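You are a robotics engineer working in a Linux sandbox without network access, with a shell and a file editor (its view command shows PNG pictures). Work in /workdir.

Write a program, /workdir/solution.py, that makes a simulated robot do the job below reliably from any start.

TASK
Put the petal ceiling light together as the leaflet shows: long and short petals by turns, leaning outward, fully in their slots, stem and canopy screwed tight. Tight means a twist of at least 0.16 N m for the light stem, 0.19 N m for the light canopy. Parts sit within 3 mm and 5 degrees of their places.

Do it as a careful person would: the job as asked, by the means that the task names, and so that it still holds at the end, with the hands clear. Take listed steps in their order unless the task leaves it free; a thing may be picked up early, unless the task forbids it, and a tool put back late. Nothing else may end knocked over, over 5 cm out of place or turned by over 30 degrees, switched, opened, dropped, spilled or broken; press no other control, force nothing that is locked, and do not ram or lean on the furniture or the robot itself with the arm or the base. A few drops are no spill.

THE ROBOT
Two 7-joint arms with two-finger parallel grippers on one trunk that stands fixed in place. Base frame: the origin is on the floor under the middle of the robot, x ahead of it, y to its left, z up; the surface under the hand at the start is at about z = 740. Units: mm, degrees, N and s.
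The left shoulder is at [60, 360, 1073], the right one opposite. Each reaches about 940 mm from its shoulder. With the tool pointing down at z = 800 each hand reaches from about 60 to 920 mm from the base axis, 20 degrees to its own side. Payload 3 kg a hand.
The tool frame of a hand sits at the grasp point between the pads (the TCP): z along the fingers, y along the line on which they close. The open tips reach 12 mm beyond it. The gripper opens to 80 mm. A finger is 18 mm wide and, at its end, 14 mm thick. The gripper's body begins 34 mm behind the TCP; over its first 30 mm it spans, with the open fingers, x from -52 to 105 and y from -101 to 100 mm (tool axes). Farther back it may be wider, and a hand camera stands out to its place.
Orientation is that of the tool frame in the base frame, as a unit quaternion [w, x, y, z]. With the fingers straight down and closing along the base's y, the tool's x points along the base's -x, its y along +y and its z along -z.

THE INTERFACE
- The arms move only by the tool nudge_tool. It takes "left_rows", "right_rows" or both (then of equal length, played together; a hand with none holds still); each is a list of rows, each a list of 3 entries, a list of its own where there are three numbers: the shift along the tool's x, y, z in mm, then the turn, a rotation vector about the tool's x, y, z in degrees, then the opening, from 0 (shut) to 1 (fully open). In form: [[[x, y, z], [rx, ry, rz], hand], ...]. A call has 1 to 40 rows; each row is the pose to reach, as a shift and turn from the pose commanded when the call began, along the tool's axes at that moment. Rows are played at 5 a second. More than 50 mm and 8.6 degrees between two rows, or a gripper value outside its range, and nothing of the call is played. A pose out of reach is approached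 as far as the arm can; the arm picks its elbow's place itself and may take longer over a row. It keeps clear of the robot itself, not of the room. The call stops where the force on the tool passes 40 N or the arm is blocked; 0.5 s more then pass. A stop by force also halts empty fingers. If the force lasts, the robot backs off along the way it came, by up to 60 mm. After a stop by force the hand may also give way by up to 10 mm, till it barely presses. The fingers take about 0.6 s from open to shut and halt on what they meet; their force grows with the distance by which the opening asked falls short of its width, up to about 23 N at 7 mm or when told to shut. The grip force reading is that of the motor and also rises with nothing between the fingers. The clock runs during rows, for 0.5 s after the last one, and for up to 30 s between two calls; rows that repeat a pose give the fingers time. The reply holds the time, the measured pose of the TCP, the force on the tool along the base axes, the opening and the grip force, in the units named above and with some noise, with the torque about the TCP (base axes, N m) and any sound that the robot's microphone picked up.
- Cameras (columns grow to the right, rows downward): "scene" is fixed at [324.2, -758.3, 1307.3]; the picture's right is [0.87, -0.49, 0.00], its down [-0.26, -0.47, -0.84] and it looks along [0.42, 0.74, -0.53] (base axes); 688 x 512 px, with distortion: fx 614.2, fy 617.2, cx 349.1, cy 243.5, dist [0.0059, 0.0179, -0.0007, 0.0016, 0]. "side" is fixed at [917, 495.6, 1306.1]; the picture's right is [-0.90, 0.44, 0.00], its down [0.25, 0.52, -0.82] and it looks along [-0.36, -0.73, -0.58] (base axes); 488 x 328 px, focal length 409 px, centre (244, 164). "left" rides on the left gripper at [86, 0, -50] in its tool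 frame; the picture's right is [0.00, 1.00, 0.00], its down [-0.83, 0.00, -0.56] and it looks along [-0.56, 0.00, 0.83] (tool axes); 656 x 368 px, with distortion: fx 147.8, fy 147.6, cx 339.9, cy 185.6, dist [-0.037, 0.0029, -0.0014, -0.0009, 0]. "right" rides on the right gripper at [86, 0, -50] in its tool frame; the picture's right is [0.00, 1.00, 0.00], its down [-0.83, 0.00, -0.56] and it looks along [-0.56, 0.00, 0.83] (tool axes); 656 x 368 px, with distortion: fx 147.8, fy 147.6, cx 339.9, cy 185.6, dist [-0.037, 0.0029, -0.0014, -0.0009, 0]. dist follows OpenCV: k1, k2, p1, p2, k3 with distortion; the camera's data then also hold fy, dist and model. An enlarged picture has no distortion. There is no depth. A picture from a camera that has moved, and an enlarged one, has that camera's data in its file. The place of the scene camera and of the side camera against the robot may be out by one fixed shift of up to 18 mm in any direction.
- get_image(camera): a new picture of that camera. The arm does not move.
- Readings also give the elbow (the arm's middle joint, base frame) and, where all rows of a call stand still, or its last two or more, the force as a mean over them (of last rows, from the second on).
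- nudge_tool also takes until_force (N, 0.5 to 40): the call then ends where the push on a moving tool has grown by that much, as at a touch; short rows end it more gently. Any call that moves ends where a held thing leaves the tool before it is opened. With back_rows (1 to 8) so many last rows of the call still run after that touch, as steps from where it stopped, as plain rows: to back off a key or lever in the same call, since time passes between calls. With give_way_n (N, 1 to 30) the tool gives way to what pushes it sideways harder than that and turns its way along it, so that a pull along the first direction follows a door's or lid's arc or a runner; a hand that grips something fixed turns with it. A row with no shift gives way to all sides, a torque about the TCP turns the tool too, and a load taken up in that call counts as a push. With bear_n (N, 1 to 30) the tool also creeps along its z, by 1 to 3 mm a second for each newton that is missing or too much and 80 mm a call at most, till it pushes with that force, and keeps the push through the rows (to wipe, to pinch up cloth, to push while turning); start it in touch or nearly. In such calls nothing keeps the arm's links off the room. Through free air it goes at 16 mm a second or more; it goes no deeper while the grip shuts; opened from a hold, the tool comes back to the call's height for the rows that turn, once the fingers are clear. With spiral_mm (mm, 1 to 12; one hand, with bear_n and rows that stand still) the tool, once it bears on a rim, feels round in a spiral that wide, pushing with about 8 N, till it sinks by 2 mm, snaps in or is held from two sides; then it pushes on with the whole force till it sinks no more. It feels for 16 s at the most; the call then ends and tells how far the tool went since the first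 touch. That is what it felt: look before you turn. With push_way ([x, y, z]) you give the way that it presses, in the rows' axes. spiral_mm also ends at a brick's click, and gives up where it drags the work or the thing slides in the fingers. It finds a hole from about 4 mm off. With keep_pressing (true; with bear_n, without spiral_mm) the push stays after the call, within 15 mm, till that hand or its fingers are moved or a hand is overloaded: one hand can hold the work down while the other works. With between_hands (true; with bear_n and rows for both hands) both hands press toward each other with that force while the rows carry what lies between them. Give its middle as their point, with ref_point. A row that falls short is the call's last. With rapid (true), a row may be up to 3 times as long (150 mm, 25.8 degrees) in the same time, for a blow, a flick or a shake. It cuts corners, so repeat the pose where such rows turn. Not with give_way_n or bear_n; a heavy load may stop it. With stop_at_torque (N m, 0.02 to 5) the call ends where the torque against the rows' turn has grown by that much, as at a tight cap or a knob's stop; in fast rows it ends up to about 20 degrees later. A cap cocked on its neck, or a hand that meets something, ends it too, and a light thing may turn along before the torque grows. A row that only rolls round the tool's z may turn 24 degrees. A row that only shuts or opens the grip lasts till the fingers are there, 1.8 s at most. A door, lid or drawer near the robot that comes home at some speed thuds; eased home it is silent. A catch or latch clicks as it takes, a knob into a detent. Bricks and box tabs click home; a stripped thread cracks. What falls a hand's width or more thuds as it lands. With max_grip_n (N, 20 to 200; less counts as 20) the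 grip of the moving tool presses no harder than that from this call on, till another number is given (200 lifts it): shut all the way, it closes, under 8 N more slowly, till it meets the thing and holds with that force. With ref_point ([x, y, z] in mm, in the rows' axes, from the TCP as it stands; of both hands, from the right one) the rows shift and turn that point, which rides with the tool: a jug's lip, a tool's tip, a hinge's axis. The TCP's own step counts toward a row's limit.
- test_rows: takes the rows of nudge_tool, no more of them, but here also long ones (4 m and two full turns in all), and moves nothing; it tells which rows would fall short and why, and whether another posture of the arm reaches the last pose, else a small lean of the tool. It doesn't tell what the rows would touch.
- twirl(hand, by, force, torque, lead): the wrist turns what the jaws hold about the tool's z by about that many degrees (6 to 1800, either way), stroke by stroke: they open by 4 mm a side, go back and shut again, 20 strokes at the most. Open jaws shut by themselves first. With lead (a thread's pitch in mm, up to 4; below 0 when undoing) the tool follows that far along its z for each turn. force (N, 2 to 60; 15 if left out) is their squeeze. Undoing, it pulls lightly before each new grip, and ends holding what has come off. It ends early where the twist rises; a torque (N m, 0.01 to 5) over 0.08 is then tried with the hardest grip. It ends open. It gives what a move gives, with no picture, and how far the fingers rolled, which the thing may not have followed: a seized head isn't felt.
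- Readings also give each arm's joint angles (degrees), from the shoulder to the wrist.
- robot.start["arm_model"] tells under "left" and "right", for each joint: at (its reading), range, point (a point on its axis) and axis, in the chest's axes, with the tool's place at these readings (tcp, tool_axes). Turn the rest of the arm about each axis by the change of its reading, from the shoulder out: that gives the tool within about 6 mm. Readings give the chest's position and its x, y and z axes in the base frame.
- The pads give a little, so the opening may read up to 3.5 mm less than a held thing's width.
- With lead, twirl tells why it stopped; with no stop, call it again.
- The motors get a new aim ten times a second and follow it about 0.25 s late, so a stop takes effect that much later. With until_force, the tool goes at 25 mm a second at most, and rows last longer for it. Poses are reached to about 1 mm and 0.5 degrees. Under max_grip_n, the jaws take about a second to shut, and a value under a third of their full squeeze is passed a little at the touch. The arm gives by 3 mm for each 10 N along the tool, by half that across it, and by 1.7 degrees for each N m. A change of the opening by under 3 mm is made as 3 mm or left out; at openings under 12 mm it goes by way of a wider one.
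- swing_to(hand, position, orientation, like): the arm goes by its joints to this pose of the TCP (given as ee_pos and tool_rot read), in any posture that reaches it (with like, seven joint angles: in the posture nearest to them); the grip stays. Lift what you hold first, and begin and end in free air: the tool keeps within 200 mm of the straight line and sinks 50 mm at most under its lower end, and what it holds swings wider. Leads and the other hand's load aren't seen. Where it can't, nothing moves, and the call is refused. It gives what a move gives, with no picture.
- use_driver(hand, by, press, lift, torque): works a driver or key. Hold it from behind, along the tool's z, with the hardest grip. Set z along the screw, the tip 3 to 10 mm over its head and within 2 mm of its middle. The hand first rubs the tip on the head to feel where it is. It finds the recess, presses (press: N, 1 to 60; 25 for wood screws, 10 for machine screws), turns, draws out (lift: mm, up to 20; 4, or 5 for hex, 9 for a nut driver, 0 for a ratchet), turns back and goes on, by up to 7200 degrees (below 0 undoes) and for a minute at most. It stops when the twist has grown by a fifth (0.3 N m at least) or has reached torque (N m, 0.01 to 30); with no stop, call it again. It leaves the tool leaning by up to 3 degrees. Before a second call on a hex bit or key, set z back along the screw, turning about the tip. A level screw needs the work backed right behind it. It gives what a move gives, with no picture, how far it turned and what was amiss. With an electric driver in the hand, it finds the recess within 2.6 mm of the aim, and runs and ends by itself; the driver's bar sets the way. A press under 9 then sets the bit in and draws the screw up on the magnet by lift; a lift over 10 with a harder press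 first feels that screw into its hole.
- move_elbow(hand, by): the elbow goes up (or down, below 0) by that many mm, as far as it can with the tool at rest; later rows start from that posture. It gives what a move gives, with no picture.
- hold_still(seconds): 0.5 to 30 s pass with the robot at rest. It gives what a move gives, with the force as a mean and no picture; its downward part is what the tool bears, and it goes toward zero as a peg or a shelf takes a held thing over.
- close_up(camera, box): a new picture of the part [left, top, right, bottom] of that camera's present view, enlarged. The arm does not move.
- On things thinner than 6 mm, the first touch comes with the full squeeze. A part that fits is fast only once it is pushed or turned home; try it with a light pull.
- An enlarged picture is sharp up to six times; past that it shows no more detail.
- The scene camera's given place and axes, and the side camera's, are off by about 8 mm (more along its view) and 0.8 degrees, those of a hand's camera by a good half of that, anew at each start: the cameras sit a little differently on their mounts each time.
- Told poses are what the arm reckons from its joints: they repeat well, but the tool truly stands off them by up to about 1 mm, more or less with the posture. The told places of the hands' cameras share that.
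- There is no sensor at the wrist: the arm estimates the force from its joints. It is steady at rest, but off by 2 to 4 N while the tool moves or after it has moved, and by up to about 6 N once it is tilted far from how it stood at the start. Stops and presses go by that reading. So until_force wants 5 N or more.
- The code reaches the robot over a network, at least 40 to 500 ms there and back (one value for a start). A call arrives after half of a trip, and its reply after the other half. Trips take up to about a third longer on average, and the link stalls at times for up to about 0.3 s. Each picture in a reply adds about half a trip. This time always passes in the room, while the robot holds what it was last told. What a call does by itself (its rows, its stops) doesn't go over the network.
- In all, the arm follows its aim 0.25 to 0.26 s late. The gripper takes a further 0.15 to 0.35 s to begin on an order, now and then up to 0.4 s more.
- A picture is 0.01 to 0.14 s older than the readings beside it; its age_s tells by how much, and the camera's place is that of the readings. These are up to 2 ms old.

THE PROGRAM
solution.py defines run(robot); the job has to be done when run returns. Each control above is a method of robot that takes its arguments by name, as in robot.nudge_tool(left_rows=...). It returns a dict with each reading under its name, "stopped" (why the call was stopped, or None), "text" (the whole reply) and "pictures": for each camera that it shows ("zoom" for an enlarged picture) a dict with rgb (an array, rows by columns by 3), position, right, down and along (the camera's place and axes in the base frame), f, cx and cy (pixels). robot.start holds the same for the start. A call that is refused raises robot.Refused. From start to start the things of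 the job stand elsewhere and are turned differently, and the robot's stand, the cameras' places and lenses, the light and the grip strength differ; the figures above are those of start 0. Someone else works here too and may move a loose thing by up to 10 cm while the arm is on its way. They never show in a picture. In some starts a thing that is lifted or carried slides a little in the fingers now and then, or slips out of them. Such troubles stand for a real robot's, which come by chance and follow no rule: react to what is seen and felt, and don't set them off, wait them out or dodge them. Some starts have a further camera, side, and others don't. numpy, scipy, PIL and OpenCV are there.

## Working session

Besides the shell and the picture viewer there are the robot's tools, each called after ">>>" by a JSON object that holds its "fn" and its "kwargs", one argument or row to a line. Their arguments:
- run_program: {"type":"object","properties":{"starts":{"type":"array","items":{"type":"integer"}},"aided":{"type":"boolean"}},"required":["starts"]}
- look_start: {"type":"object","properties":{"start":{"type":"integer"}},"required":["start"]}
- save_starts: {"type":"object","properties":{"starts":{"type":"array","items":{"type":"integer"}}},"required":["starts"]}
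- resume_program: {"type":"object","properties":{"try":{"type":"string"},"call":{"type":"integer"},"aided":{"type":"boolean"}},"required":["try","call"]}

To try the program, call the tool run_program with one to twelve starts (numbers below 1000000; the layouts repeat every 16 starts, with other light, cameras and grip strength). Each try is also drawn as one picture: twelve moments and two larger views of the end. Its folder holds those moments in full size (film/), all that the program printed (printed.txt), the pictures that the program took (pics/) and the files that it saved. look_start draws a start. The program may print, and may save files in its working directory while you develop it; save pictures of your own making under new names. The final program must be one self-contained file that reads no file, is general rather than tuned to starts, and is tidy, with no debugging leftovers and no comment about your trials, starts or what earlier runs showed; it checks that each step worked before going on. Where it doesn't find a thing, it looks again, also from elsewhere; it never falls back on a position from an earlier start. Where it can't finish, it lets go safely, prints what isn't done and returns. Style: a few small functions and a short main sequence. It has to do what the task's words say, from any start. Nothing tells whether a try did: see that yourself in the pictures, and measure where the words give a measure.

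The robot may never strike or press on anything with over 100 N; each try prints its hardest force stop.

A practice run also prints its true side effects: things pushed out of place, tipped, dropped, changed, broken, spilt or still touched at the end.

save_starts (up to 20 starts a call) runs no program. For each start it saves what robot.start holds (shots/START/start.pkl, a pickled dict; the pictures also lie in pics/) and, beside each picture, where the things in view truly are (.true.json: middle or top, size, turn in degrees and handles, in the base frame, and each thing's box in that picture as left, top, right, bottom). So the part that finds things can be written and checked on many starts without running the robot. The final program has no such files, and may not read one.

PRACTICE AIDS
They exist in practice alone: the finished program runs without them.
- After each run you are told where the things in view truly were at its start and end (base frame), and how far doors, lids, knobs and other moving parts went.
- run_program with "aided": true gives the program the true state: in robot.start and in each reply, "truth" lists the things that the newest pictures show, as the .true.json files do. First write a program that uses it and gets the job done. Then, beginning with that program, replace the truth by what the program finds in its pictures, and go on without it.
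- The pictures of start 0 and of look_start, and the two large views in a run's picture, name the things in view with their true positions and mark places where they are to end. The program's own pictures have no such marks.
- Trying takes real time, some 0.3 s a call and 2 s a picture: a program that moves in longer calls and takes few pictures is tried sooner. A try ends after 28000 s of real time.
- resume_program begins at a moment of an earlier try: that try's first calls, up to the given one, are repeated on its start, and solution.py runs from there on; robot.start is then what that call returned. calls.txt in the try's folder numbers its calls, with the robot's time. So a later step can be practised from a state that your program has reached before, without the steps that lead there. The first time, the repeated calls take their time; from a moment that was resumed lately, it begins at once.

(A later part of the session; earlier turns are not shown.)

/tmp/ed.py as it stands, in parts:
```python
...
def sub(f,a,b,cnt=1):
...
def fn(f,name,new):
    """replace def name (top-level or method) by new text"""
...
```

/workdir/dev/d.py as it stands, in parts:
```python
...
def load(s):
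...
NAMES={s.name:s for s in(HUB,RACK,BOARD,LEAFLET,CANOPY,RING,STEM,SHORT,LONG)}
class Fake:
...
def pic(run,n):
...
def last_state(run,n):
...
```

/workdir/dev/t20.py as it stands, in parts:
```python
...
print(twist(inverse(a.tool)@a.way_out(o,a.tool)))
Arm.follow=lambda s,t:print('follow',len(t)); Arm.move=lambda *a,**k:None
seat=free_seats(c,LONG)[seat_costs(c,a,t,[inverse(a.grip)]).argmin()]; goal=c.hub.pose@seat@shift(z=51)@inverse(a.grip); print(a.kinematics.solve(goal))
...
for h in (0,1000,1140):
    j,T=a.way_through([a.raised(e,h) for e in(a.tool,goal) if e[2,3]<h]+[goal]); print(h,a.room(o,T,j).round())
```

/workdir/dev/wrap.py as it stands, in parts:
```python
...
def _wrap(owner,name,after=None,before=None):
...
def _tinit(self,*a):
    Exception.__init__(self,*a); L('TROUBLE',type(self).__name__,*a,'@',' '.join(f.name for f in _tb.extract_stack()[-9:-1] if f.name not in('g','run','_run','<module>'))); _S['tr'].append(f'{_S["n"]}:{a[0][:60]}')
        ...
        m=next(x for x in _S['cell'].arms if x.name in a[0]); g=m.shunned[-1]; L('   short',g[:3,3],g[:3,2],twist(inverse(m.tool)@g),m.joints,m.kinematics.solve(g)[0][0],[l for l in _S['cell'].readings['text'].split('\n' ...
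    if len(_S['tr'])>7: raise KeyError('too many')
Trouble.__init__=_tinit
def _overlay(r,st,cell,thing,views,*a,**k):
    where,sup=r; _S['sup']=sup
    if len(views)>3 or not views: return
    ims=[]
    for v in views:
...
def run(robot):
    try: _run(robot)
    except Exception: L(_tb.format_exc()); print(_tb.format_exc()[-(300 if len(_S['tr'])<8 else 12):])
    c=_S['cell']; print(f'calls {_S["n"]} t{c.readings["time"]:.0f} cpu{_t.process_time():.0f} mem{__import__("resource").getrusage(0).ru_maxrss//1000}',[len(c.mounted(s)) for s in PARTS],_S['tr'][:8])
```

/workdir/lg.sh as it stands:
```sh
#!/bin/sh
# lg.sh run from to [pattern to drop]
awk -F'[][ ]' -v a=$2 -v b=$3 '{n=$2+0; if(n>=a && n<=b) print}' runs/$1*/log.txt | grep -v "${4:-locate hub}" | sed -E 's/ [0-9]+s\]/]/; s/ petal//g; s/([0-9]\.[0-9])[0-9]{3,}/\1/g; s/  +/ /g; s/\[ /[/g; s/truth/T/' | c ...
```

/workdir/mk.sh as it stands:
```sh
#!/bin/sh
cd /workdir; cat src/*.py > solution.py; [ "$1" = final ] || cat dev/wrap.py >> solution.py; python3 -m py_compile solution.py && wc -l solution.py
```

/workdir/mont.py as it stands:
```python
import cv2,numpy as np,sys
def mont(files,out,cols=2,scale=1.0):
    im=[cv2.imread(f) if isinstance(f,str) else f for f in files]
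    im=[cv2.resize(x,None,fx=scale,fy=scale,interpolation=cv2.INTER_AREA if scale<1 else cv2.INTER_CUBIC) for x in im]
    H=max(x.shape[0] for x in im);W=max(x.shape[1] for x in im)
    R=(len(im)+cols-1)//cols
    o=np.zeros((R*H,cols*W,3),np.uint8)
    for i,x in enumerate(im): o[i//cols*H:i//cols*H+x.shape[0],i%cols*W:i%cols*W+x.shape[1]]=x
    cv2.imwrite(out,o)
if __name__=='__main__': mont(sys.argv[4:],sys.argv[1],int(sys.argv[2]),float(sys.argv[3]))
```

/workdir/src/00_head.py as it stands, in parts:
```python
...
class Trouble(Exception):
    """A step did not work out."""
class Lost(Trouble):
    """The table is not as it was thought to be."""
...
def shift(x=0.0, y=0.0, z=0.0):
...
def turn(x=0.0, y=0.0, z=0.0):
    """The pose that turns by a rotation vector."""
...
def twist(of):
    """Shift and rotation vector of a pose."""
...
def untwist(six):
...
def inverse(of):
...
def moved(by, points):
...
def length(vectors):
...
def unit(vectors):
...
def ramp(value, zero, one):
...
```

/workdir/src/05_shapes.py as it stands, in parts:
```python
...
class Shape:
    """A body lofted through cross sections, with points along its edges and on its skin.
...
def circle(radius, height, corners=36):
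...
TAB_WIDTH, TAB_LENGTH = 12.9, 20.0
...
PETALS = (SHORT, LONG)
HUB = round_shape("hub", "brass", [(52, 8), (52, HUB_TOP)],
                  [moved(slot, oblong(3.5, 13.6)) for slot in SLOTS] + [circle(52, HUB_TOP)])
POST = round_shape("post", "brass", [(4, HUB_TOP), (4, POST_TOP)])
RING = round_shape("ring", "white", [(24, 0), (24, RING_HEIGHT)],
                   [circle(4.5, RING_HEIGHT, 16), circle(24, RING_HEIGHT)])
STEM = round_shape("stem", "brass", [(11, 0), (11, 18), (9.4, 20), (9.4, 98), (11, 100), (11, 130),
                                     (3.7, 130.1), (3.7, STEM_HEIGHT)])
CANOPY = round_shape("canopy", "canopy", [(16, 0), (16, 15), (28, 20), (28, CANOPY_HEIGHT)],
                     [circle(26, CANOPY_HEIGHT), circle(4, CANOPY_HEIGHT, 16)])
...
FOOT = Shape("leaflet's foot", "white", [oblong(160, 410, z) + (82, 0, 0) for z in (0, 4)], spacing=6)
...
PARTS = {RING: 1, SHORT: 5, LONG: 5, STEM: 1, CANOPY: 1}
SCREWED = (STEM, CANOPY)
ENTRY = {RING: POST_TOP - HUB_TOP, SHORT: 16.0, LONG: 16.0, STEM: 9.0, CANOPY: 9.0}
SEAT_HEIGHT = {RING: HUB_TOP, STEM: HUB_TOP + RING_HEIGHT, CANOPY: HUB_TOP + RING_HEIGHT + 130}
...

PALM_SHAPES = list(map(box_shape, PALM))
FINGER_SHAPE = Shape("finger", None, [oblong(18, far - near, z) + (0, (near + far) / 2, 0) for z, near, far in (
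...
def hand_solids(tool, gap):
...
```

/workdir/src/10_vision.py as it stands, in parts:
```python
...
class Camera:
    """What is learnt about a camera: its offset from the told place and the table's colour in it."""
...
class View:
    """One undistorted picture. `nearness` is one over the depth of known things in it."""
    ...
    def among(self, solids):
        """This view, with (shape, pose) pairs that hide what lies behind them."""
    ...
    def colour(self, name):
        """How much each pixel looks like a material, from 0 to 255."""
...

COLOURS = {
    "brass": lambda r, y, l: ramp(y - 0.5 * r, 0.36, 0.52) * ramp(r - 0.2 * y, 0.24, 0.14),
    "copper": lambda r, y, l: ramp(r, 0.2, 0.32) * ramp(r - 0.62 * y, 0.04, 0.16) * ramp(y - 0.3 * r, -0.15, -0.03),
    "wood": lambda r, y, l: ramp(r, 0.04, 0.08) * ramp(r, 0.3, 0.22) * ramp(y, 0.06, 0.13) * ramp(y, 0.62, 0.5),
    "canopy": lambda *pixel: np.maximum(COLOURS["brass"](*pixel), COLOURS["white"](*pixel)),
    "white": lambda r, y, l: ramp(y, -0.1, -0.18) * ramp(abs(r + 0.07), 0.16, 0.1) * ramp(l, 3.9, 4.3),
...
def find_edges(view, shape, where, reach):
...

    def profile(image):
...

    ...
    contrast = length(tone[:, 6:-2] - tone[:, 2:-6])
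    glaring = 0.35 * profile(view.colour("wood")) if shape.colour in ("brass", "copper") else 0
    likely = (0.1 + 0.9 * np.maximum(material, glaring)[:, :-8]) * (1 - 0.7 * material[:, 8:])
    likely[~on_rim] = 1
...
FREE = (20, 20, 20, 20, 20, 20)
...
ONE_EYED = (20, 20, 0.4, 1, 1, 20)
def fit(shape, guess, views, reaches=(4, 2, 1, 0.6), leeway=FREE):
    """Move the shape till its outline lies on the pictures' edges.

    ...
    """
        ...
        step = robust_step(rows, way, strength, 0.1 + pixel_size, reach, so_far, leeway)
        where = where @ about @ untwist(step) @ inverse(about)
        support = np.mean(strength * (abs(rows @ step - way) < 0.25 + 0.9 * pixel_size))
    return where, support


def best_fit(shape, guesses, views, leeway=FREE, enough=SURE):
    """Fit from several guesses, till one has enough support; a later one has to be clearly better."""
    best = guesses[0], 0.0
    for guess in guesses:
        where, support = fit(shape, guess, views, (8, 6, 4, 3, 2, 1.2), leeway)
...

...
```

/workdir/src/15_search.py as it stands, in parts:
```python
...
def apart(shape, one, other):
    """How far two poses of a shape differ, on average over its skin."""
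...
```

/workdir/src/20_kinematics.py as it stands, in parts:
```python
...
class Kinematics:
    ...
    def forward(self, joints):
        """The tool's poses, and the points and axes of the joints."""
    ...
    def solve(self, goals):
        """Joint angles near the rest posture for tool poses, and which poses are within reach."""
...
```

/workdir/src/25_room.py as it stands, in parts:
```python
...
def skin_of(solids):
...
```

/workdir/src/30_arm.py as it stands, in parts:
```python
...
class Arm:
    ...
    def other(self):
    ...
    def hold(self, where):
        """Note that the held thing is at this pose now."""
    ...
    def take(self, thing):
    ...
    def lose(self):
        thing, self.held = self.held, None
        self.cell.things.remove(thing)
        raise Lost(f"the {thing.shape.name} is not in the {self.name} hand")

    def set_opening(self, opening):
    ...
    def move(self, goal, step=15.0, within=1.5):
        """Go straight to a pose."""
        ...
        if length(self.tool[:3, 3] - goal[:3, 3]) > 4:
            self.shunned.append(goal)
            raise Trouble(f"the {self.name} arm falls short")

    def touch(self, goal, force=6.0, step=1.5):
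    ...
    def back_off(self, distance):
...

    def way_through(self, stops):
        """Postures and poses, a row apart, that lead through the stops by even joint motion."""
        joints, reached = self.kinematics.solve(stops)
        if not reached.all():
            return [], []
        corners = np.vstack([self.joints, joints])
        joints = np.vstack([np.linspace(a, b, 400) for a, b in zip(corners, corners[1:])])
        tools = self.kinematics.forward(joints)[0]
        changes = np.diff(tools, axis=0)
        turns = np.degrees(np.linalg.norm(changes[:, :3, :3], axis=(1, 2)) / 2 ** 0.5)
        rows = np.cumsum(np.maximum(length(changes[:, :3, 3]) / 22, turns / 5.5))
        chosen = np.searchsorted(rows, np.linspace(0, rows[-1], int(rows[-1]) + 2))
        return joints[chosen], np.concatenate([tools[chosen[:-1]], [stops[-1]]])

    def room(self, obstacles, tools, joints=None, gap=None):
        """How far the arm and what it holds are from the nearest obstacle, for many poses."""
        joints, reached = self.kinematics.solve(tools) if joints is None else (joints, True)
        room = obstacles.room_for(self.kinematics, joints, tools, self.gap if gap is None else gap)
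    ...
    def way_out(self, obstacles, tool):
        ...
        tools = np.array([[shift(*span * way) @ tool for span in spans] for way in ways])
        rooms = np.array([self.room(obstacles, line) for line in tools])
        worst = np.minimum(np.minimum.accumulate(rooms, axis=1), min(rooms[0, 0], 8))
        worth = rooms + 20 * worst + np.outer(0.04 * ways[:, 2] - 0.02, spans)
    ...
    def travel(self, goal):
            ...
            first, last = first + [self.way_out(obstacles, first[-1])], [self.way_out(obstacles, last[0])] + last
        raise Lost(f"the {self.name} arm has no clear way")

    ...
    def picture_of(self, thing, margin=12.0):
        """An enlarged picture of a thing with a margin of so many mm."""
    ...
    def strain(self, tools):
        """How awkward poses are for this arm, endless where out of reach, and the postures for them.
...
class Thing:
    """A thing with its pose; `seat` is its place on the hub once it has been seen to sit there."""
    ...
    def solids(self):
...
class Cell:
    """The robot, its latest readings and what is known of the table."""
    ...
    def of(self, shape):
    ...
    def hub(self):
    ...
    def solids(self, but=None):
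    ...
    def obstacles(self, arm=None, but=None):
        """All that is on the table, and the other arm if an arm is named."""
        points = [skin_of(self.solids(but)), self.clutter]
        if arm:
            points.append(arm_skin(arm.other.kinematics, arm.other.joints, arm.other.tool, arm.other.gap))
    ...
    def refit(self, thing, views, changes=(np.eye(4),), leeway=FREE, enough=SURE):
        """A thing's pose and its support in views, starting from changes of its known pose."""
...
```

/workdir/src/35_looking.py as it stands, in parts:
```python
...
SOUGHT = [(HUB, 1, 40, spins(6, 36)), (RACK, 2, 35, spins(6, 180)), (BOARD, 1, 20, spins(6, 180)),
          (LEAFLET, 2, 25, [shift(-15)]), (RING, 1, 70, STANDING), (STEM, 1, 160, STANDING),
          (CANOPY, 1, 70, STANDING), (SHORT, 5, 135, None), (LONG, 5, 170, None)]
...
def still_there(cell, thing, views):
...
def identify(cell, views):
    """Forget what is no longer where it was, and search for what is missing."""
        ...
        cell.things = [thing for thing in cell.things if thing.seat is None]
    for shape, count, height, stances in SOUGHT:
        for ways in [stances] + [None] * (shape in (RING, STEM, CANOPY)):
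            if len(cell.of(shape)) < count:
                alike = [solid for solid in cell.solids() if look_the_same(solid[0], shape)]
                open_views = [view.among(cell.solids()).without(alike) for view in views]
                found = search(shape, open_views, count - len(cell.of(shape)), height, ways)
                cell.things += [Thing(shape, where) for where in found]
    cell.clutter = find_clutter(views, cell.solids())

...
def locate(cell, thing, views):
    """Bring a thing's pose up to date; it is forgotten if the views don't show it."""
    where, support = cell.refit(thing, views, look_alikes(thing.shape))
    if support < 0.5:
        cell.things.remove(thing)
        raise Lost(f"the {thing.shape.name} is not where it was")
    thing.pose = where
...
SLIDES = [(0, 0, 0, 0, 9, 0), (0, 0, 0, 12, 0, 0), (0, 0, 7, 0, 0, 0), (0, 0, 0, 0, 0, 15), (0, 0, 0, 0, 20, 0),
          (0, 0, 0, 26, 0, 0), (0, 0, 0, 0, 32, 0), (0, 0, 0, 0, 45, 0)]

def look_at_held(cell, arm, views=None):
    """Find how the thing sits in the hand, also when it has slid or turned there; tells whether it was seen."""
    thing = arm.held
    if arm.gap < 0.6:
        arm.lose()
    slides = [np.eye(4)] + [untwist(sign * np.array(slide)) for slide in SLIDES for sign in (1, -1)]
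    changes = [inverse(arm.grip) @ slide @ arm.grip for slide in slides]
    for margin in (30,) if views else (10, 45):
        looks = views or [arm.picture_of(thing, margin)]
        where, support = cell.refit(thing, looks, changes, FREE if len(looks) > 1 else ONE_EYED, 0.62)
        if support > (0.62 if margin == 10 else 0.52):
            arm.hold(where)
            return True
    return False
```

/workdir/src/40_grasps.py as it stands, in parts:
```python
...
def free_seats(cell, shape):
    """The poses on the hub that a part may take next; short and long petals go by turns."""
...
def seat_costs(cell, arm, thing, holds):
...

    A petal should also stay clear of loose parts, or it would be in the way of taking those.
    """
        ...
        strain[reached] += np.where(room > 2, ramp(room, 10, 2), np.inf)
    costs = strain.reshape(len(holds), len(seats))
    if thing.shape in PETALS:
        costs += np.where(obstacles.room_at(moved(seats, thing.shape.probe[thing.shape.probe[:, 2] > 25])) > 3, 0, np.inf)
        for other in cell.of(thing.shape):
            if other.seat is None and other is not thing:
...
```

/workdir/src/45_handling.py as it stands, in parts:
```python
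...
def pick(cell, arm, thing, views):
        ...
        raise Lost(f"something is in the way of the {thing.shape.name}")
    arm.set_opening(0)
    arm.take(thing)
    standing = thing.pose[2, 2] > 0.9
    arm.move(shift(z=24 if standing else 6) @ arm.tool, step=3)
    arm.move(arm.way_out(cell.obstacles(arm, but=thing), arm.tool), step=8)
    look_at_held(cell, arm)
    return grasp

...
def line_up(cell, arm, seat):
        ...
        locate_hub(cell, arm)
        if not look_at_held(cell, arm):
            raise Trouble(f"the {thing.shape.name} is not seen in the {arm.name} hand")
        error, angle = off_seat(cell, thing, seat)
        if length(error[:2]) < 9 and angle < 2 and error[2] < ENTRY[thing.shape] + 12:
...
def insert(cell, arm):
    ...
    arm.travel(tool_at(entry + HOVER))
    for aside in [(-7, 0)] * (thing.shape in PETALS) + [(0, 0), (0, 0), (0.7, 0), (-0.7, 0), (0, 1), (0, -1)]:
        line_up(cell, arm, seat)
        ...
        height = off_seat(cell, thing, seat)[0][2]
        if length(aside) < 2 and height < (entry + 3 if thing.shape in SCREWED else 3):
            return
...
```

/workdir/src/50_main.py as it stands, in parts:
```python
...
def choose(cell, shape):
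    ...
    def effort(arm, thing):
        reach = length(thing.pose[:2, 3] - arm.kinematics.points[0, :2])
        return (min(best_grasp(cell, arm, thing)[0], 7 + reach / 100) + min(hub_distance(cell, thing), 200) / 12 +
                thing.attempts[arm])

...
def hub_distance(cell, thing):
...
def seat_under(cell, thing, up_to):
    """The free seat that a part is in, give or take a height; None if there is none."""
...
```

View /workdir/v/a.png

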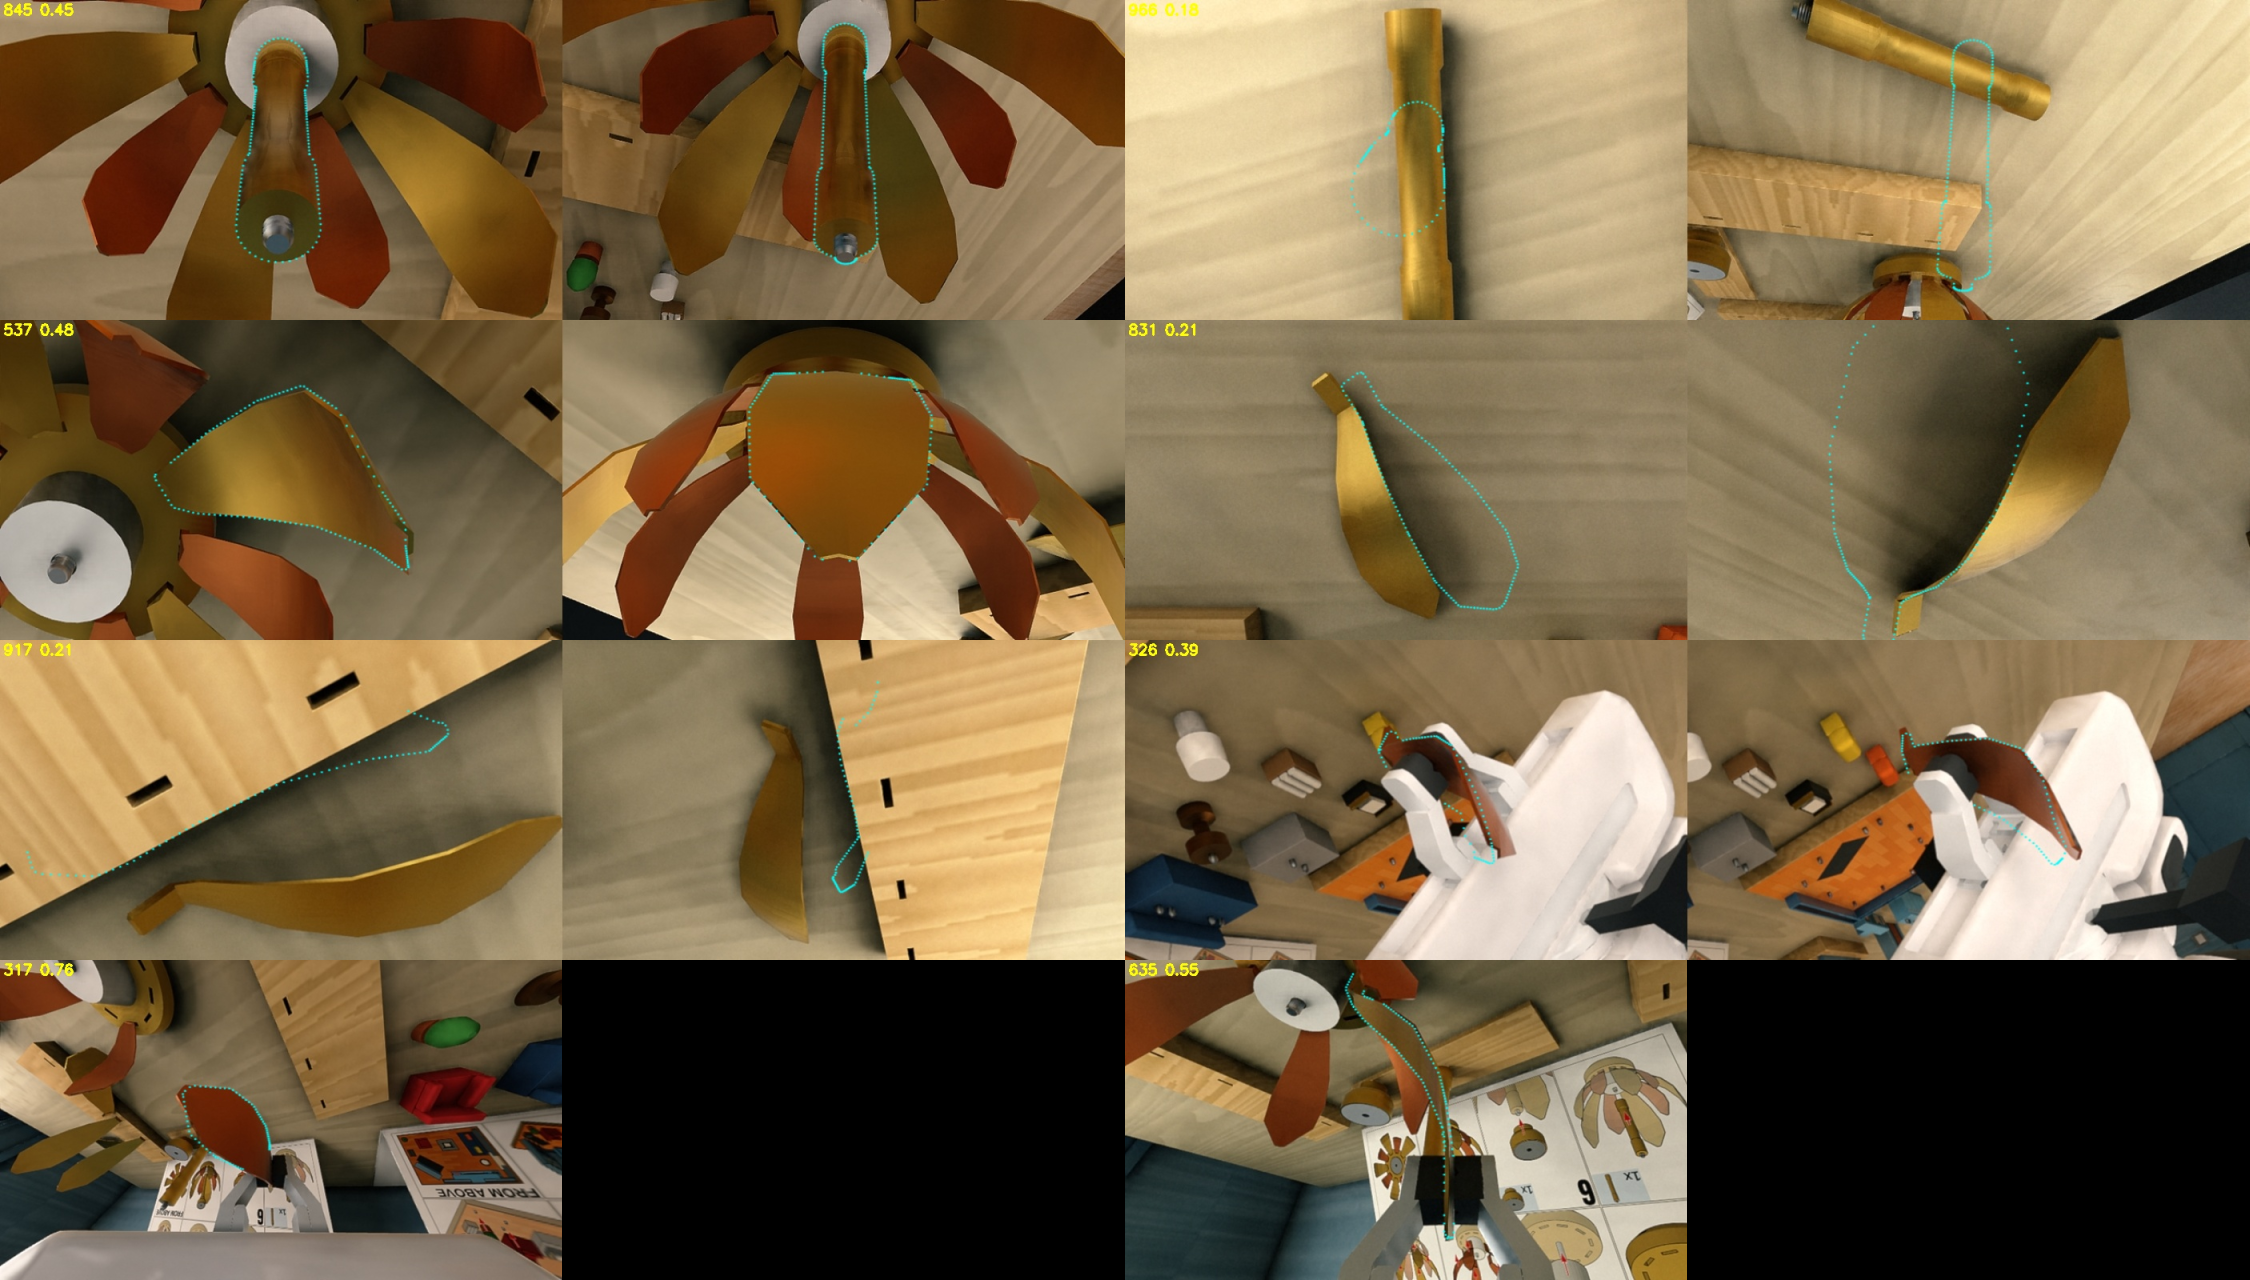

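```bash
cd /workdir && ./lg.sh 021_start48 268 331 xxx | grep -v "locate hub" | head -40;  ./lg.sh 021_start60 395 471 | grep -v "held\|touch\|locate"; for s in 49 50 56 57 48 51 60; do grep -c "INSTALL" runs/021_start$s/log.txt; grep -h "dragged" runs/021_start$s/log.txt | cut -c1-60; done
```

```text
[271] held right 0 True [1.9 -0.1 -1.3 0.3 -0.4 -0.7] s0.75 gap2.7 T[0.6 -0.9 0. ]
[274] held right 0 True [-0.3 -0.2 0.8 0.3 -0.2 -0.1] s0.74 gap2.7 T[0.4 -0.6 0.2]
[274] lined [0.7 -0.1 23.9] 0.4
[279] touch left [-15.5 -1.6 -15.5] [1.4, 2.0, -1.6]
[282] held right 0 True [0.3 -0.1 0.1 0.6 -0. -0.3] s0.72 gap2.7 T[0.8 -0.9 -0.5]
[282] lined [-6.5 0.9 20.5] 0.8
[287] touch left [-15.2 -0.8 -14.8] [2.5, 1.2, -3.2]
[290] held right 0 True [-0.5 0. -0.1 -0. -0.3 0.2] s0.72 gap2.7 T[0.7 0.4 -0.4]
[290] lined [0.9 0.8 21.4] 0.4
[295] touch left [-16.1 -1.4 -15.4] [1.1, 1.4, -1.2]
[298] held right 0 True [1.2 -0.7 1.2 -0.4 -1.4 -0.3] s0.72 gap2.7 T[2.2 -0.1 -2.1]
[298] lined [2.7 -2.3 20.7] 1.3
[303] touch left [-16.7 -1.9 -15.4] [1.8, 1.9, -1.8]
[306] held right 0 True [0.5 -0.3 0.5 0. 0.4 0.1] s0.68 gap2.7 T[2.8 -1.6 -1.6]
[306] lined [0.7 -1.8 20.9] 0.4
[312] touch left [-15.6 -2. -15.5] [1.4, 2.6, -1.8]
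[315] held right 0 True [-1.2 0.4 -1.2 0.2 1.5 -0. ] s0.69 gap2.7 T[1.8 -2.4 0.2]
[315] lined [-2.9 -0.3 19.4] 1.1
[320] touch left [-15.6 -1.7 -14.4] [1.5, 1.6, -1.0]
[323] held right 0 True [1.1 -0.4 0.7 -0.3 -1.7 -0. ] s0.69 gap2.7 T[3. -1.1 -0.9]
[323] lined [2.6 1. 22.3] 1.6
[328] touch left [-14.7 -2.6 -15.7] [1.5, 1.1, -3.4]
[330] TROUBLE Trouble the short does not go in @ install mount bring insert
[330] set_down short[594 -156 857]
[408] closed right 2.4 [-1.8, -2.8, 5.6]
[420] lined [0. -0.4 24.2] 0.3
[428] lined [-6.3 -1.5 19.9] 0.9
[433] inserted [0.3 -0.7 0.1] 0.3 180.0
[440] seat 1.5 [-0.1 -0.1 0.3] 1.8
[440] done [('ri', 1), ('sh', 4), ('lo', 0), ('st', 0), ('ca', 0)] cpu145
[440] INSTALL short
[440] chose mount short[845 314 747] left
[447] plan_drag left short[845 314 747] inf [0.86, -0.0, -0.5] [-17.3 -10. 0. ] at [33.3 7.1 -2.2] [0.3 0.2 -0.9]
[466] dragged [-18.3 -10.9 0.2] s0.89 T[0.1 -0.5 -1.1]
[466] done [('ri', 1), ('sh', 4), ('lo', 0), ('st', 0), ('ca', 0)] cpu154
[466] INSTALL short
[466] chose mount short[827 304 747] left
[471] plan_drag left short[827 304 746] inf [0.86, -0.0, -0.5] [10. 17.3 0. ] at [13.8 7.3 -17.1] [0.3 0.2 -0.9]
11
21
[672 1172s]   dragged [-33.4 -15.3  -1.3] s0.87 truth[-1.4  
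16
22
[513 928s]   dragged [ 1.8 14.2  0.2] s0.91 truth[-0.2  0.5 
[663 1197s]   dragged [ 7.  14.9 -0.3] s0.83 truth[-1.3 -0.3
[690 1272s]   dragged [  5.3 -16.7  -1.9] s0.90 truth[ 0.1 -
19
[498 1000s]   dragged [-19.7  -0.4  -0.1] s0.90 truth[0.1 1.
[523 1066s]   dragged [ 0.6  0.3 -0.1] s1.00 truth[ 0.9  0.8
[554 1152s]   dragged [13.2 14.1 -0.7] s0.88 truth[0.4 0.3 0
[1010 2080s]   dragged [ 12.1 -14.5  -1. ] s0.95 truth[ 0.3 
12
[133 346s]   dragged [10.6 26.3 -1.3] s0.99 truth[-0.4 -0.3 
[370 824s]   dragged [-15.   14.4  -4.3] s0.41 truth[-4.8  1
23
[202 405s]   dragged [-10.7 -20.1  -0.8] s1.00 truth[ 0.4 -0
[225 446s]   dragged [-54.1 -14.4  -0.6] s0.96 truth[ 0.3 -0
[466 858s]   dragged [-18.3 -10.9   0.2] s0.89 truth[ 0.1 -0
[558 1062s]   dragged [-22.1  -6.6   0.4] s0.92 truth[ 0.1  
[910 1696s]   dragged [-22.3  -1.5 -10.6] s0.22 truth[-8.7 3
[981 1848s]   dragged [-67.9  33.3  -1.7] s0.93 truth[ 1.6 -
```

```bash
cd /workdir && ./lg.sh 021_start48 235 290 xxx | grep  "locate hub\|grasp\|meet\|closed" ; ls runs/021_start48/o | awk -F_ '$1>=279 && $1<=299' | tr '\n' ' '; python3 mont.py v/a.png 3 1 runs/021_start48/o/0281_hu.jpg runs/021_start48/o/0282_sh.jpg runs/021_start48/o/0289_hu.jpg runs/021_start48/o/0290_sh.jpg runs/021_start48/o/0297_hu.jpg runs/021_start48/o/0298_sh.jpg
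```

```text
[242] closed left 38.1 [0.1, 0.0, 0.2]
[245] meet Fw2/22@78 tilt52 c0.9 [509.2 124.3 844.4] giver [-0. -0.8 -0.5] taker [0.1 0.8 -0.6]
[262] closed right 2.7 [2.6, 2.1, -3.5]
[270] locate hub [0. -0.7 0. ] yaw3.9 s0.85 
[273] locate hub [0.2 0.1 0.1] yaw3.9 s0.83 
[281] locate hub [-0.2 0.2 -0. ] yaw3.9 s0.84 
[289] locate hub [0.1 0. 0. ] yaw3.9 s0.84 
0281_hu.jpg 0282_sh.jpg 0289_hu.jpg 0290_sh.jpg 0297_hu.jpg 0298_sh.jpg 
```

View /workdir/v/a.png

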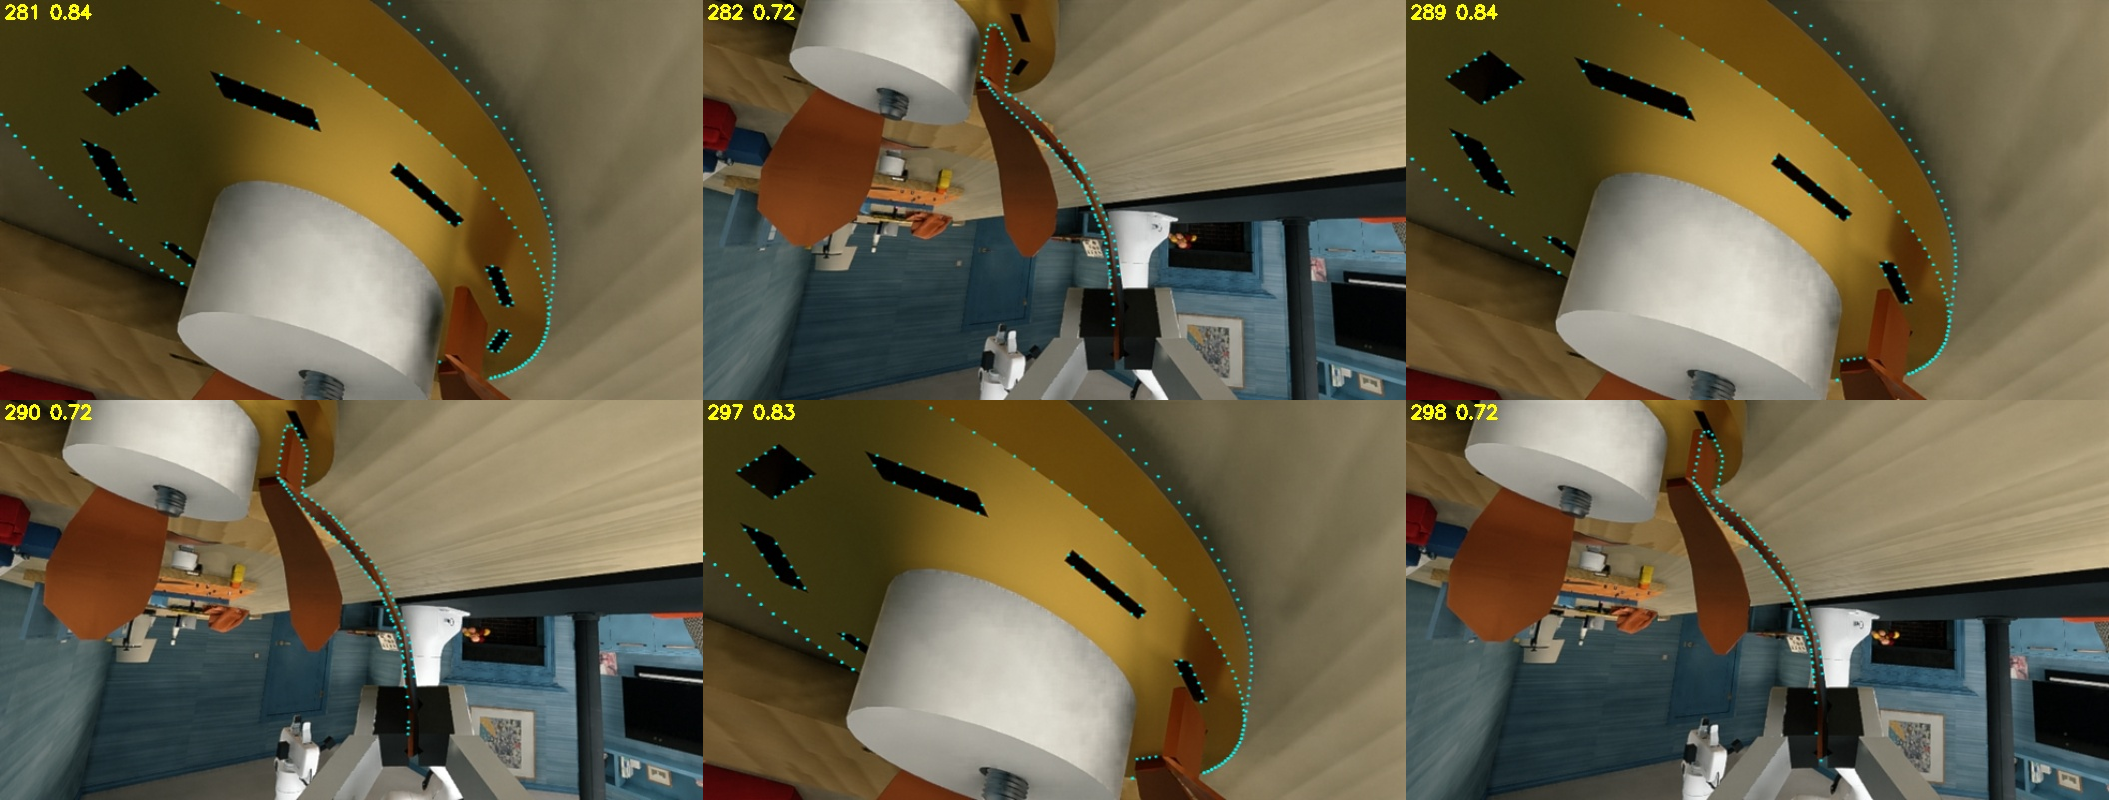

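```bash
cd /workdir && grep -h "   short" runs/021_start56/log.txt | cut -c1-900; ./lg.sh 021_start56 860 884 | head -20;  ./lg.sh 021_start60 1028 1050 | head -20
```

```text
[421 804s]    short [351.6 242.9 838.5] [ 0.8 -0.2 -0.5] [-137.6  -66.1   51.8    3.6    8.1   -9.9] [ 69.2  28.3   3.6  97.6 -57.7  73.7 -76.9] [ 72.8  45.6   5.1  93.6 -70.3  70.4 -69.3] ['right hand out of reach, approached as far as the arm can: row 1 (row 1: the arm would meet the other arm; short by 15.0 mm and 1.0 degrees)', "right joints allow a turn about the tool's z of: [200.0, -130.0]"]
[871] stock cpu12 hub:1 rack:2 board:1 leaflet:2 ring:1 stem:1 canopy:1 short:5 long:5 clutter 71223
[871] stem[788 -30 819] canopy[789 -109 768] long[470 302 749]
[871] INSTALL long
[871] chose mount long[470 302 749] left
[876] locate long[470 302 748] [-0. 0.6 0.5 -0.1 0.2 -0.3] s0.82 T[-0.1 1.2 0. ]
[876] grasp w47/59@61 tilt11 c2.3 6.6
[879] locate long[470 302 748] [0.1 -0.1 0.1 -0. -0.1 0. ] s0.88 T[-0.2 1.1 -0.1]
[881] touch left [-0.1 0. 0.1] [-0.3, -2.1, 0.8]
[882] closed left 44.1 [-0.3, -2.3, 0.9]
[883] stop nudge_tool ['left_rows'] stopped in row 2 (left hand): the held thing left the tool; the commanded pose is now the measured 
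[883] TROUBLE Lost the long is not in the left hand @ install mount bring pick move follow play lose
[883] Traceback (most recent call last):
[1028] held right 0 False [0. -0. 0. -0. -0. -0.] s0.46 gap2.7 T[-1.6 -3.4 -0.2]
[1028] TROUBLE Trouble the long is not seen in the right hand @ install mount bring insert line_up
[1028] set_down long[741 36 870]
[1033] touch left [1.9 -0.3 -0.9] [-0.4, -2.0, 6.7]
[1035] INSTALL long
[1035] chose mount long[600 -400 755] right
[1040] locate long[589 -381 747] [-17.8 5.7 14.7 -60.3 -10.5 -93.5] s0.67 T[1.1 -1. 1.4]
[1040] grasp w43/55@43 tilt11 c2.6 6.9
[1043] locate long[589 -381 748] [0.7 0.6 -1. -1. 0.5 -0.8] s0.84 T[1.5 -0.7 0.1]
[1047] touch left [-0.2 0.6 0.1] [-1.4, -1.1, 2.9]
[1048] closed right 40.5 [-1.5, -2.2, 3.1]
[1049] stop nudge_tool ['right_rows'] stopped in row 3 (right hand): the held thing left the tool; the commanded pose is now the measur
[1049] TROUBLE Lost the long is not in the right hand @ install mount bring pick move follow play lose
```

```bash
cd /workdir/dev && cat > p.py <<'EOF'
from ed import *
# colours
sub('src/10_vision.py','''    "canopy": lambda''','''    "gleam": lambda r, y, l: np.maximum(0.35 * COLOURS["wood"](r, y, l),
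                                        0.75 * ramp(r, 0.15, 0.25) * ramp(y, 0.4, 0.55) * ramp(r - 0.62 * y, 0.1, 0)),
    "canopy": lambda''')
sub('src/10_vision.py','''    glaring = 0.35 * profile(view.colour("wood")) if shape.colour in ("brass", "copper") else 0
    likely = (0.1 + 0.9 * np.maximum(material, glaring)[:, :-8])''','''    gleam = profile(view.colour("gleam")) if shape.colour in ("brass", "copper", "canopy") else 0
    likely = (0.1 + 0.9 * np.maximum(material, gleam)[:, :-8])''')
sub('src/10_vision.py','''COLOURS = {
''','''# "gleam" is metal that glares or mirrors the other metal.
COLOURS = {
''')
sub('src/10_vision.py','''        where = where @ about @ untwist(step) @ inverse(about)
''','''        where = where @ about @ untwist(step) @ inverse(about)
        if shape in ROUND:
            where = where @ turn(z=-twist(inverse(guess) @ where)[5])
''')
sub('src/05_shapes.py','''SCREWED = (STEM, CANOPY)
''','''ROUND, SCREWED = (RING, STEM, CANOPY), (STEM, CANOPY)
''')
sub('src/10_vision.py','''    best = guesses[0], 0.0
    for guess''','''    best = fit(shape, guesses[0], views, (2.5, 2, 1.2), leeway)
    for guess''')
fn('src/35_looking.py','look_at_held','''
def look_at_held(cell, arm, views=None):
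    """Find how the thing sits in the hand, also when it has slid or turned there; tells whether it was seen."""
    if arm.gap < 0.6:
        arm.lose()
    thing, leeway = arm.held, FREE if views else ONE_EYED
    where, support = cell.refit(thing, views or [arm.picture_of(thing, 10)], leeway=leeway)
    if support < 0.62:
        slides = [untwist(sign * np.array(slide)) for slide in SLIDES for sign in (1, -1)]
        changes = [inverse(arm.grip) @ slide @ arm.grip for slide in slides]
        slid = cell.refit(thing, views or [arm.picture_of(thing, 45)], changes, leeway, 0.7)
        if slid[1] > max(0.55, support + 0.15):
            where, support = slid
    if support > 0.42:
        arm.hold(where)
    return support > 0.42
''')
sub('src/35_looking.py','''    if support < 0.5:
        cell.things.remove(thing)
        raise''','''    if support < 0.45:
        raise''')
sub('src/35_looking.py','''"""Bring a thing's pose up to date; it is forgotten if the views don't show it."""''','''"""Bring a thing's pose up to date."""''')
sub('src/35_looking.py','''    for shape, count, height, stances in SOUGHT:
        for ways in [stances] + [None] * (shape in (RING, STEM, CANOPY)):
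''','''    for shape, count, height, stances in SOUGHT:
        for seat in free_seats(cell, shape)[:2 * count] if shape in PARTS and cell.of(HUB) else []:
            thing = Thing(shape, cell.hub.pose @ seat)
            known = any(apart(shape, thing.pose, other.pose) < 8 for other in cell.of(shape))
            if len(cell.of(shape)) < count and not known and still_there(cell, thing, views):
                cell.things += [thing] * (seat_under(cell, thing, 12) is not None)
        for ways in [stances] + [None] * (shape in ROUND):
''')
sub('src/30_arm.py','''        thing, self.held = self.held, None
        self.cell.things.remove(thing)
''','''        thing, self.held = self.held, None
''')
fn('src/30_arm.py','way_through','''
    def way_through(self, stops):
        """Postures and poses, a row apart, that lead through the stops by even joint motion."""
        corners, reached = self.kinematics.solve([self.tool] + stops)
        if not reached[1:].all():
            return [], []
        corners[0, 6] -= 360 * round((corners[0, 6] - self.joints[6]) / 360)
        joints = np.vstack([np.linspace(a, b, 400) for a, b in zip(corners, corners[1:])])
        tools = self.kinematics.forward(joints)[0]
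        off = twist(inverse(tools[0]) @ self.tool)
        tools[:400] = tools[:400] @ [untwist(off * part) for part in np.linspace(1, 0, 400)]
        changes = np.diff(tools, axis=0)
        turns = np.degrees(np.linalg.norm(changes[:, :3, :3], axis=(1, 2)) / 2 ** 0.5)
        rows = np.cumsum(np.maximum(length(changes[:, :3, 3]) / 22, turns / 5.5))
        chosen = np.searchsorted(rows, np.linspace(0, rows[-1], int(rows[-1]) + 2))
        return joints[chosen], np.concatenate([tools[chosen[:-1]], [stops[-1]]])
''')
sub('src/30_arm.py','''        rooms = np.array([self.room(obstacles, line) for line in tools])
''','''        rooms = np.array([self.room(obstacles, line) for line in tools]).clip(-20)
''')
sub('src/30_arm.py','''        raise Lost(f"the {self.name} arm has no clear way")''','''        self.shunned.append(goal)
        self.move(first[1], step=8)
        raise Lost(f"the {self.name} arm has no clear way")''')
sub('src/30_arm.py','''        """All that is on the table, and the other arm if an arm is named."""
        points = [skin_of(self.solids(but)), self.clutter]
''','''        """The arms' bases, all that is on the table, and the other arm if an arm is named."""
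        bases = [(ARM_BASE, shift(*each.kinematics.points[0, :2])) for each in self.arms]
        points = [skin_of(self.solids(but) + bases), self.clutter]
''')
sub('src/05_shapes.py','''PALM_SHAPES = list''','''ARM_BASE = Shape("arm's base", None, [circle(125, z, 16) for z in (TABLE, 1130)], spacing=20)
PALM_SHAPES = list''')
# grasps
sub('src/40_grasps.py','''    costs = strain.reshape(len(holds), len(seats))
''','''    sights = unit((tools @ arm.mount)[:, :3, 3].reshape(len(holds), -1, 3) - (seats @ (0, 0, -TAB_LENGTH, 1))[:, :3])
    costs = strain.reshape(len(holds), len(seats))
''')
sub('src/40_grasps.py','''    if thing.shape in PETALS:
        costs += np.where''','''    if thing.shape in PETALS:
        costs += 3 * ramp(sights[..., 2], 0.82, 0.55)
        costs += np.where''')
sub('src/40_grasps.py','''    A petal should also stay clear of loose parts, or it would be in the way of taking those.''','''    The camera should look steeply at a petal's slot, and the petal should not hang over loose parts.''')
# handling
sub('src/45_handling.py','''    arm.set_opening(0)
    arm.take(thing)
    standing''','''    arm.set_opening(0)
    if arm.gap < max(0.6, grasp.width - 6):
        arm.set_opening(grasp.opening)
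        arm.back_off(APPROACH)
        raise Trouble(f"the {thing.shape.name} slipped from between the fingers")
    arm.take(thing)
    standing''')
sub('src/45_handling.py','''        if not look_at_held(cell, arm):
            raise Trouble(f"the {thing.shape.name} is not seen in the {arm.name} hand")
''','''        look_at_held(cell, arm)
''')
sub('src/45_handling.py','''    for aside in [(-7, 0)] * (thing.shape in PETALS) + [(0, 0), (0, 0), (0.7, 0), (-0.7, 0), (0, 1), (0, -1)]:''',
'''    tries = [(0, 0), (0, 0), (0, 1.4), (0, -1.4), (0.9, 0), (-0.9, 0), (0, 2.6), (0, -2.6)]
    for aside in [(-7, 0)] * (thing.shape in PETALS) + tries:''')
sub('src/45_handling.py','if length(aside) < 2 and','if aside in tries and')
sub('src/50_main.py','''min(hub_distance(cell, thing), 200) / 12 +
                thing.attempts[arm])''','''min(hub_distance(cell, thing), 200) / 12 +
                thing.attempts[arm] + 20 * (reach > 900))''')
# dev dumps
sub('dev/wrap.py','''    if len(_S['tr'])>7: raise KeyError('too many')''','''    c=_S['cell']; _p.dump(dict(things=[(t.shape.name,t.pose,t.seat) for t in c.things],clutter=c.clutter.astype(np.float32),readings={k:v for k,v in c.readings.items() if k not in('pictures',)},arms=[(c.things.index(a.held) if a.held in c.things else None,a.grip,a.opening,a.shunned,a.camera.offset,a.camera.table_colour) for a in c.arms],goal=_S.get('goal')),open(f'st/T{_S["n"]}.pkl','wb'))
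    if len(_S['tr'])>11: raise KeyError('too many')''')
sub('dev/wrap.py',"len(_S['tr'])<8","len(_S['tr'])<12")
sub('dev/wrap.py',"_S['tr'][:8])","[x.replace('the ','')[:44] for x in _S['tr'][:12]])")
sub('dev/wrap.py','''def _overlay(r,st,cell,thing,views,*a,**k):
    where,sup=r; _S['sup']=sup
    if len(views)>3 or not views: return
''','''_wrap(Arm,'travel',None,lambda a,g:_S.update(goal=g))
def _overlay(r,st,cell,thing,views,*a,**k):
    where,sup=r; _S['sup']=sup
    if len(views)>3 or not views: return
    if sup<.62: _p.dump(dict(shape=thing.shape.name,guess=thing.pose,where=where,sup=sup,solids=[(s.name,P) for s,P in cell.solids(but=thing)],views=[(v.rgb,v.told,v.focal,v.centre,v.nearness.astype(np.float16),v.camera.offset,v.camera.table_colour) for v in views]),open(f'st/F{_S["n"]}.pkl','wb'))
''')
EOF
python3 p.py && cat >> d.py <<'EOF'
def trouble(run,n):
    d=glob.glob(f'/workdir/runs/{run}*/st')[0]; f=Fake(0); f.start=pickle.load(open(d+'/start.pkl','rb')); c=Cell(f); S=pickle.load(open(f'{d}/T{n}.pkl','rb'))
    for nm,P,seat in S['things']: t=Thing(NAMES[nm],P); t.seat=seat; c.things.append(t)
    c.clutter=S['clutter'].astype(float); c.readings.update(S['readings'])
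    for a,(h,a.grip,a.opening,a.shunned,a.camera.offset,a.camera.table_colour) in zip(c.arms,S['arms']): a.held=None if h is None else c.things[h]
    return c,S['goal']
def fitcase(run,n):
    S=pickle.load(open(glob.glob(f'/workdir/runs/{run}*/st/F{n}.pkl')[0],'rb')); N=dict(NAMES,post=POST,**{FOOT.name:FOOT}); V=[]
    for rgb,T,f,c,nn,o,tc in S['views']:
        cam=Camera('x'); cam.offset,cam.table_colour=o,tc; v=View(cam,dict(rgb=rgb,position=T[:3,3],right=T[:3,0],down=T[:3,1],along=T[:3,2],f=f,cx=c[0]+.5,cy=c[1]+.5)); v.nearness=nn.astype(np.float32); V.append(v.among([(N[n],P) for n,P in S['solids']]))
    return N[S['shape']],S['guess'],V,S
def survey_of(run,last):
    """views of the 18 pictures up to a call"""
    d=glob.glob(f'/workdir/runs/{run}*')[0]; calls=[int(l.split()[0]) for l in open(d+'/calls.txt') if 'close_up' in l and int(l.split()[0])<=last][-18:]
    c=last_state(run,last); S=pickle.load(open(sorted(glob.glob(d+'/st/[0-9]*.pkl'))[0],'rb')); V=[]
    for a,(a.camera.offset,a.camera.table_colour) in zip(c.arms,S['cams']): pass
    for k,n in enumerate(calls):
        a=c.arms[k//9]; v=View(a.camera,pic(run,n)); V.append(v.among(hand_solids(v.told@inverse(a.mount),30)[:3]))
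    return c,V
EOF
cat > t21.py <<'EOF'
from d import *
c,V=survey_of('021_start50',884)
for keep in(1,0):
    c.things=[t for t in c.things if t.shape is not STEM and keep]; t0=time.process_time(); identify(c,V)
    print(time.process_time()-t0,[(t.shape.name[:2],moved(t.pose,t.shape.middle).round().astype(int).tolist()) for t in c.things],len(c.clutter))
EOF
python3 t21.py; sed -i 's/^Arm.follow=/c.readings["left_joint angles"]=[99.1,44.5,-65.2,110.3,108.1,70.4,-172.2]; Arm.follow=/' t20.py; python3 t20.py | tail -5
```

```text
8.152229965 [('hu', [592, -123, 757]), ('ra', [717, -393, 751]), ('ra', [658, 38, 751]), ('bo', [840, -191, 744]), ('le', [974, 345, 875]), ('le', [974, -175, 877]), ('ri', [592, -122, 781]), ('ca', [842, -258, 766]), ('sh', [556, -178, 800]), ('sh', [528, -106, 801]), ('sh', [589, -57, 801]), ('sh', [634, -173, 801]), ('sh', [653, -99, 800]), ('lo', [521, -150, 818]), ('lo', [665, -142, 817]), ('lo', [596, -199, 818]), ('lo', [545, -63, 818]), ('lo', [633, -59, 818]), ('st', [592, -123, 865])] 29319
45.621845584999996 [('hu', [592, -122, 757]), ('ra', [717, -393, 751]), ('ra', [658, 38, 751]), ('bo', [840, -191, 744]), ('le', [974, 345, 875]), ('le', [975, -175, 875]), ('ri', [593, -122, 781]), ('st', [592, -123, 865]), ('ca', [843, -258, 766]), ('sh', [653, -99, 801]), ('sh', [528, -106, 801]), ('sh', [556, -178, 800]), ('sh', [633, -174, 802]), ('sh', [657, -141, 802]), ('lo', [632, -59, 817]), ('lo', [544, -64, 817]), ('lo', [521, -149, 817]), ('lo', [597, -199, 816]), ('lo', [665, -143, 818])] 29325
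(array([[  33.92,   49.86,    8.73,   63.82,   -8.16,   69.23, -109.07]]), array([ True]))
follow 23
0 [25. 25. 25. 25. 25. 25. 25. 25. 25.  3.  0.  8. 17.]
1000 [25. 25. 25. 25. 25. 25. 25. 25. 25. 18.  5. 25. 25. 25. 25. 25. 25. 17.]
1140 [25. 25. 25. 25. 25. 25. 25. 25. 25. 25. 25. 25. 25. 25. 25. 25. 25. 25. 25. 25. 25. 25. 25. 25. 25. 25. 25. 25. 25. 25. 17.]
```

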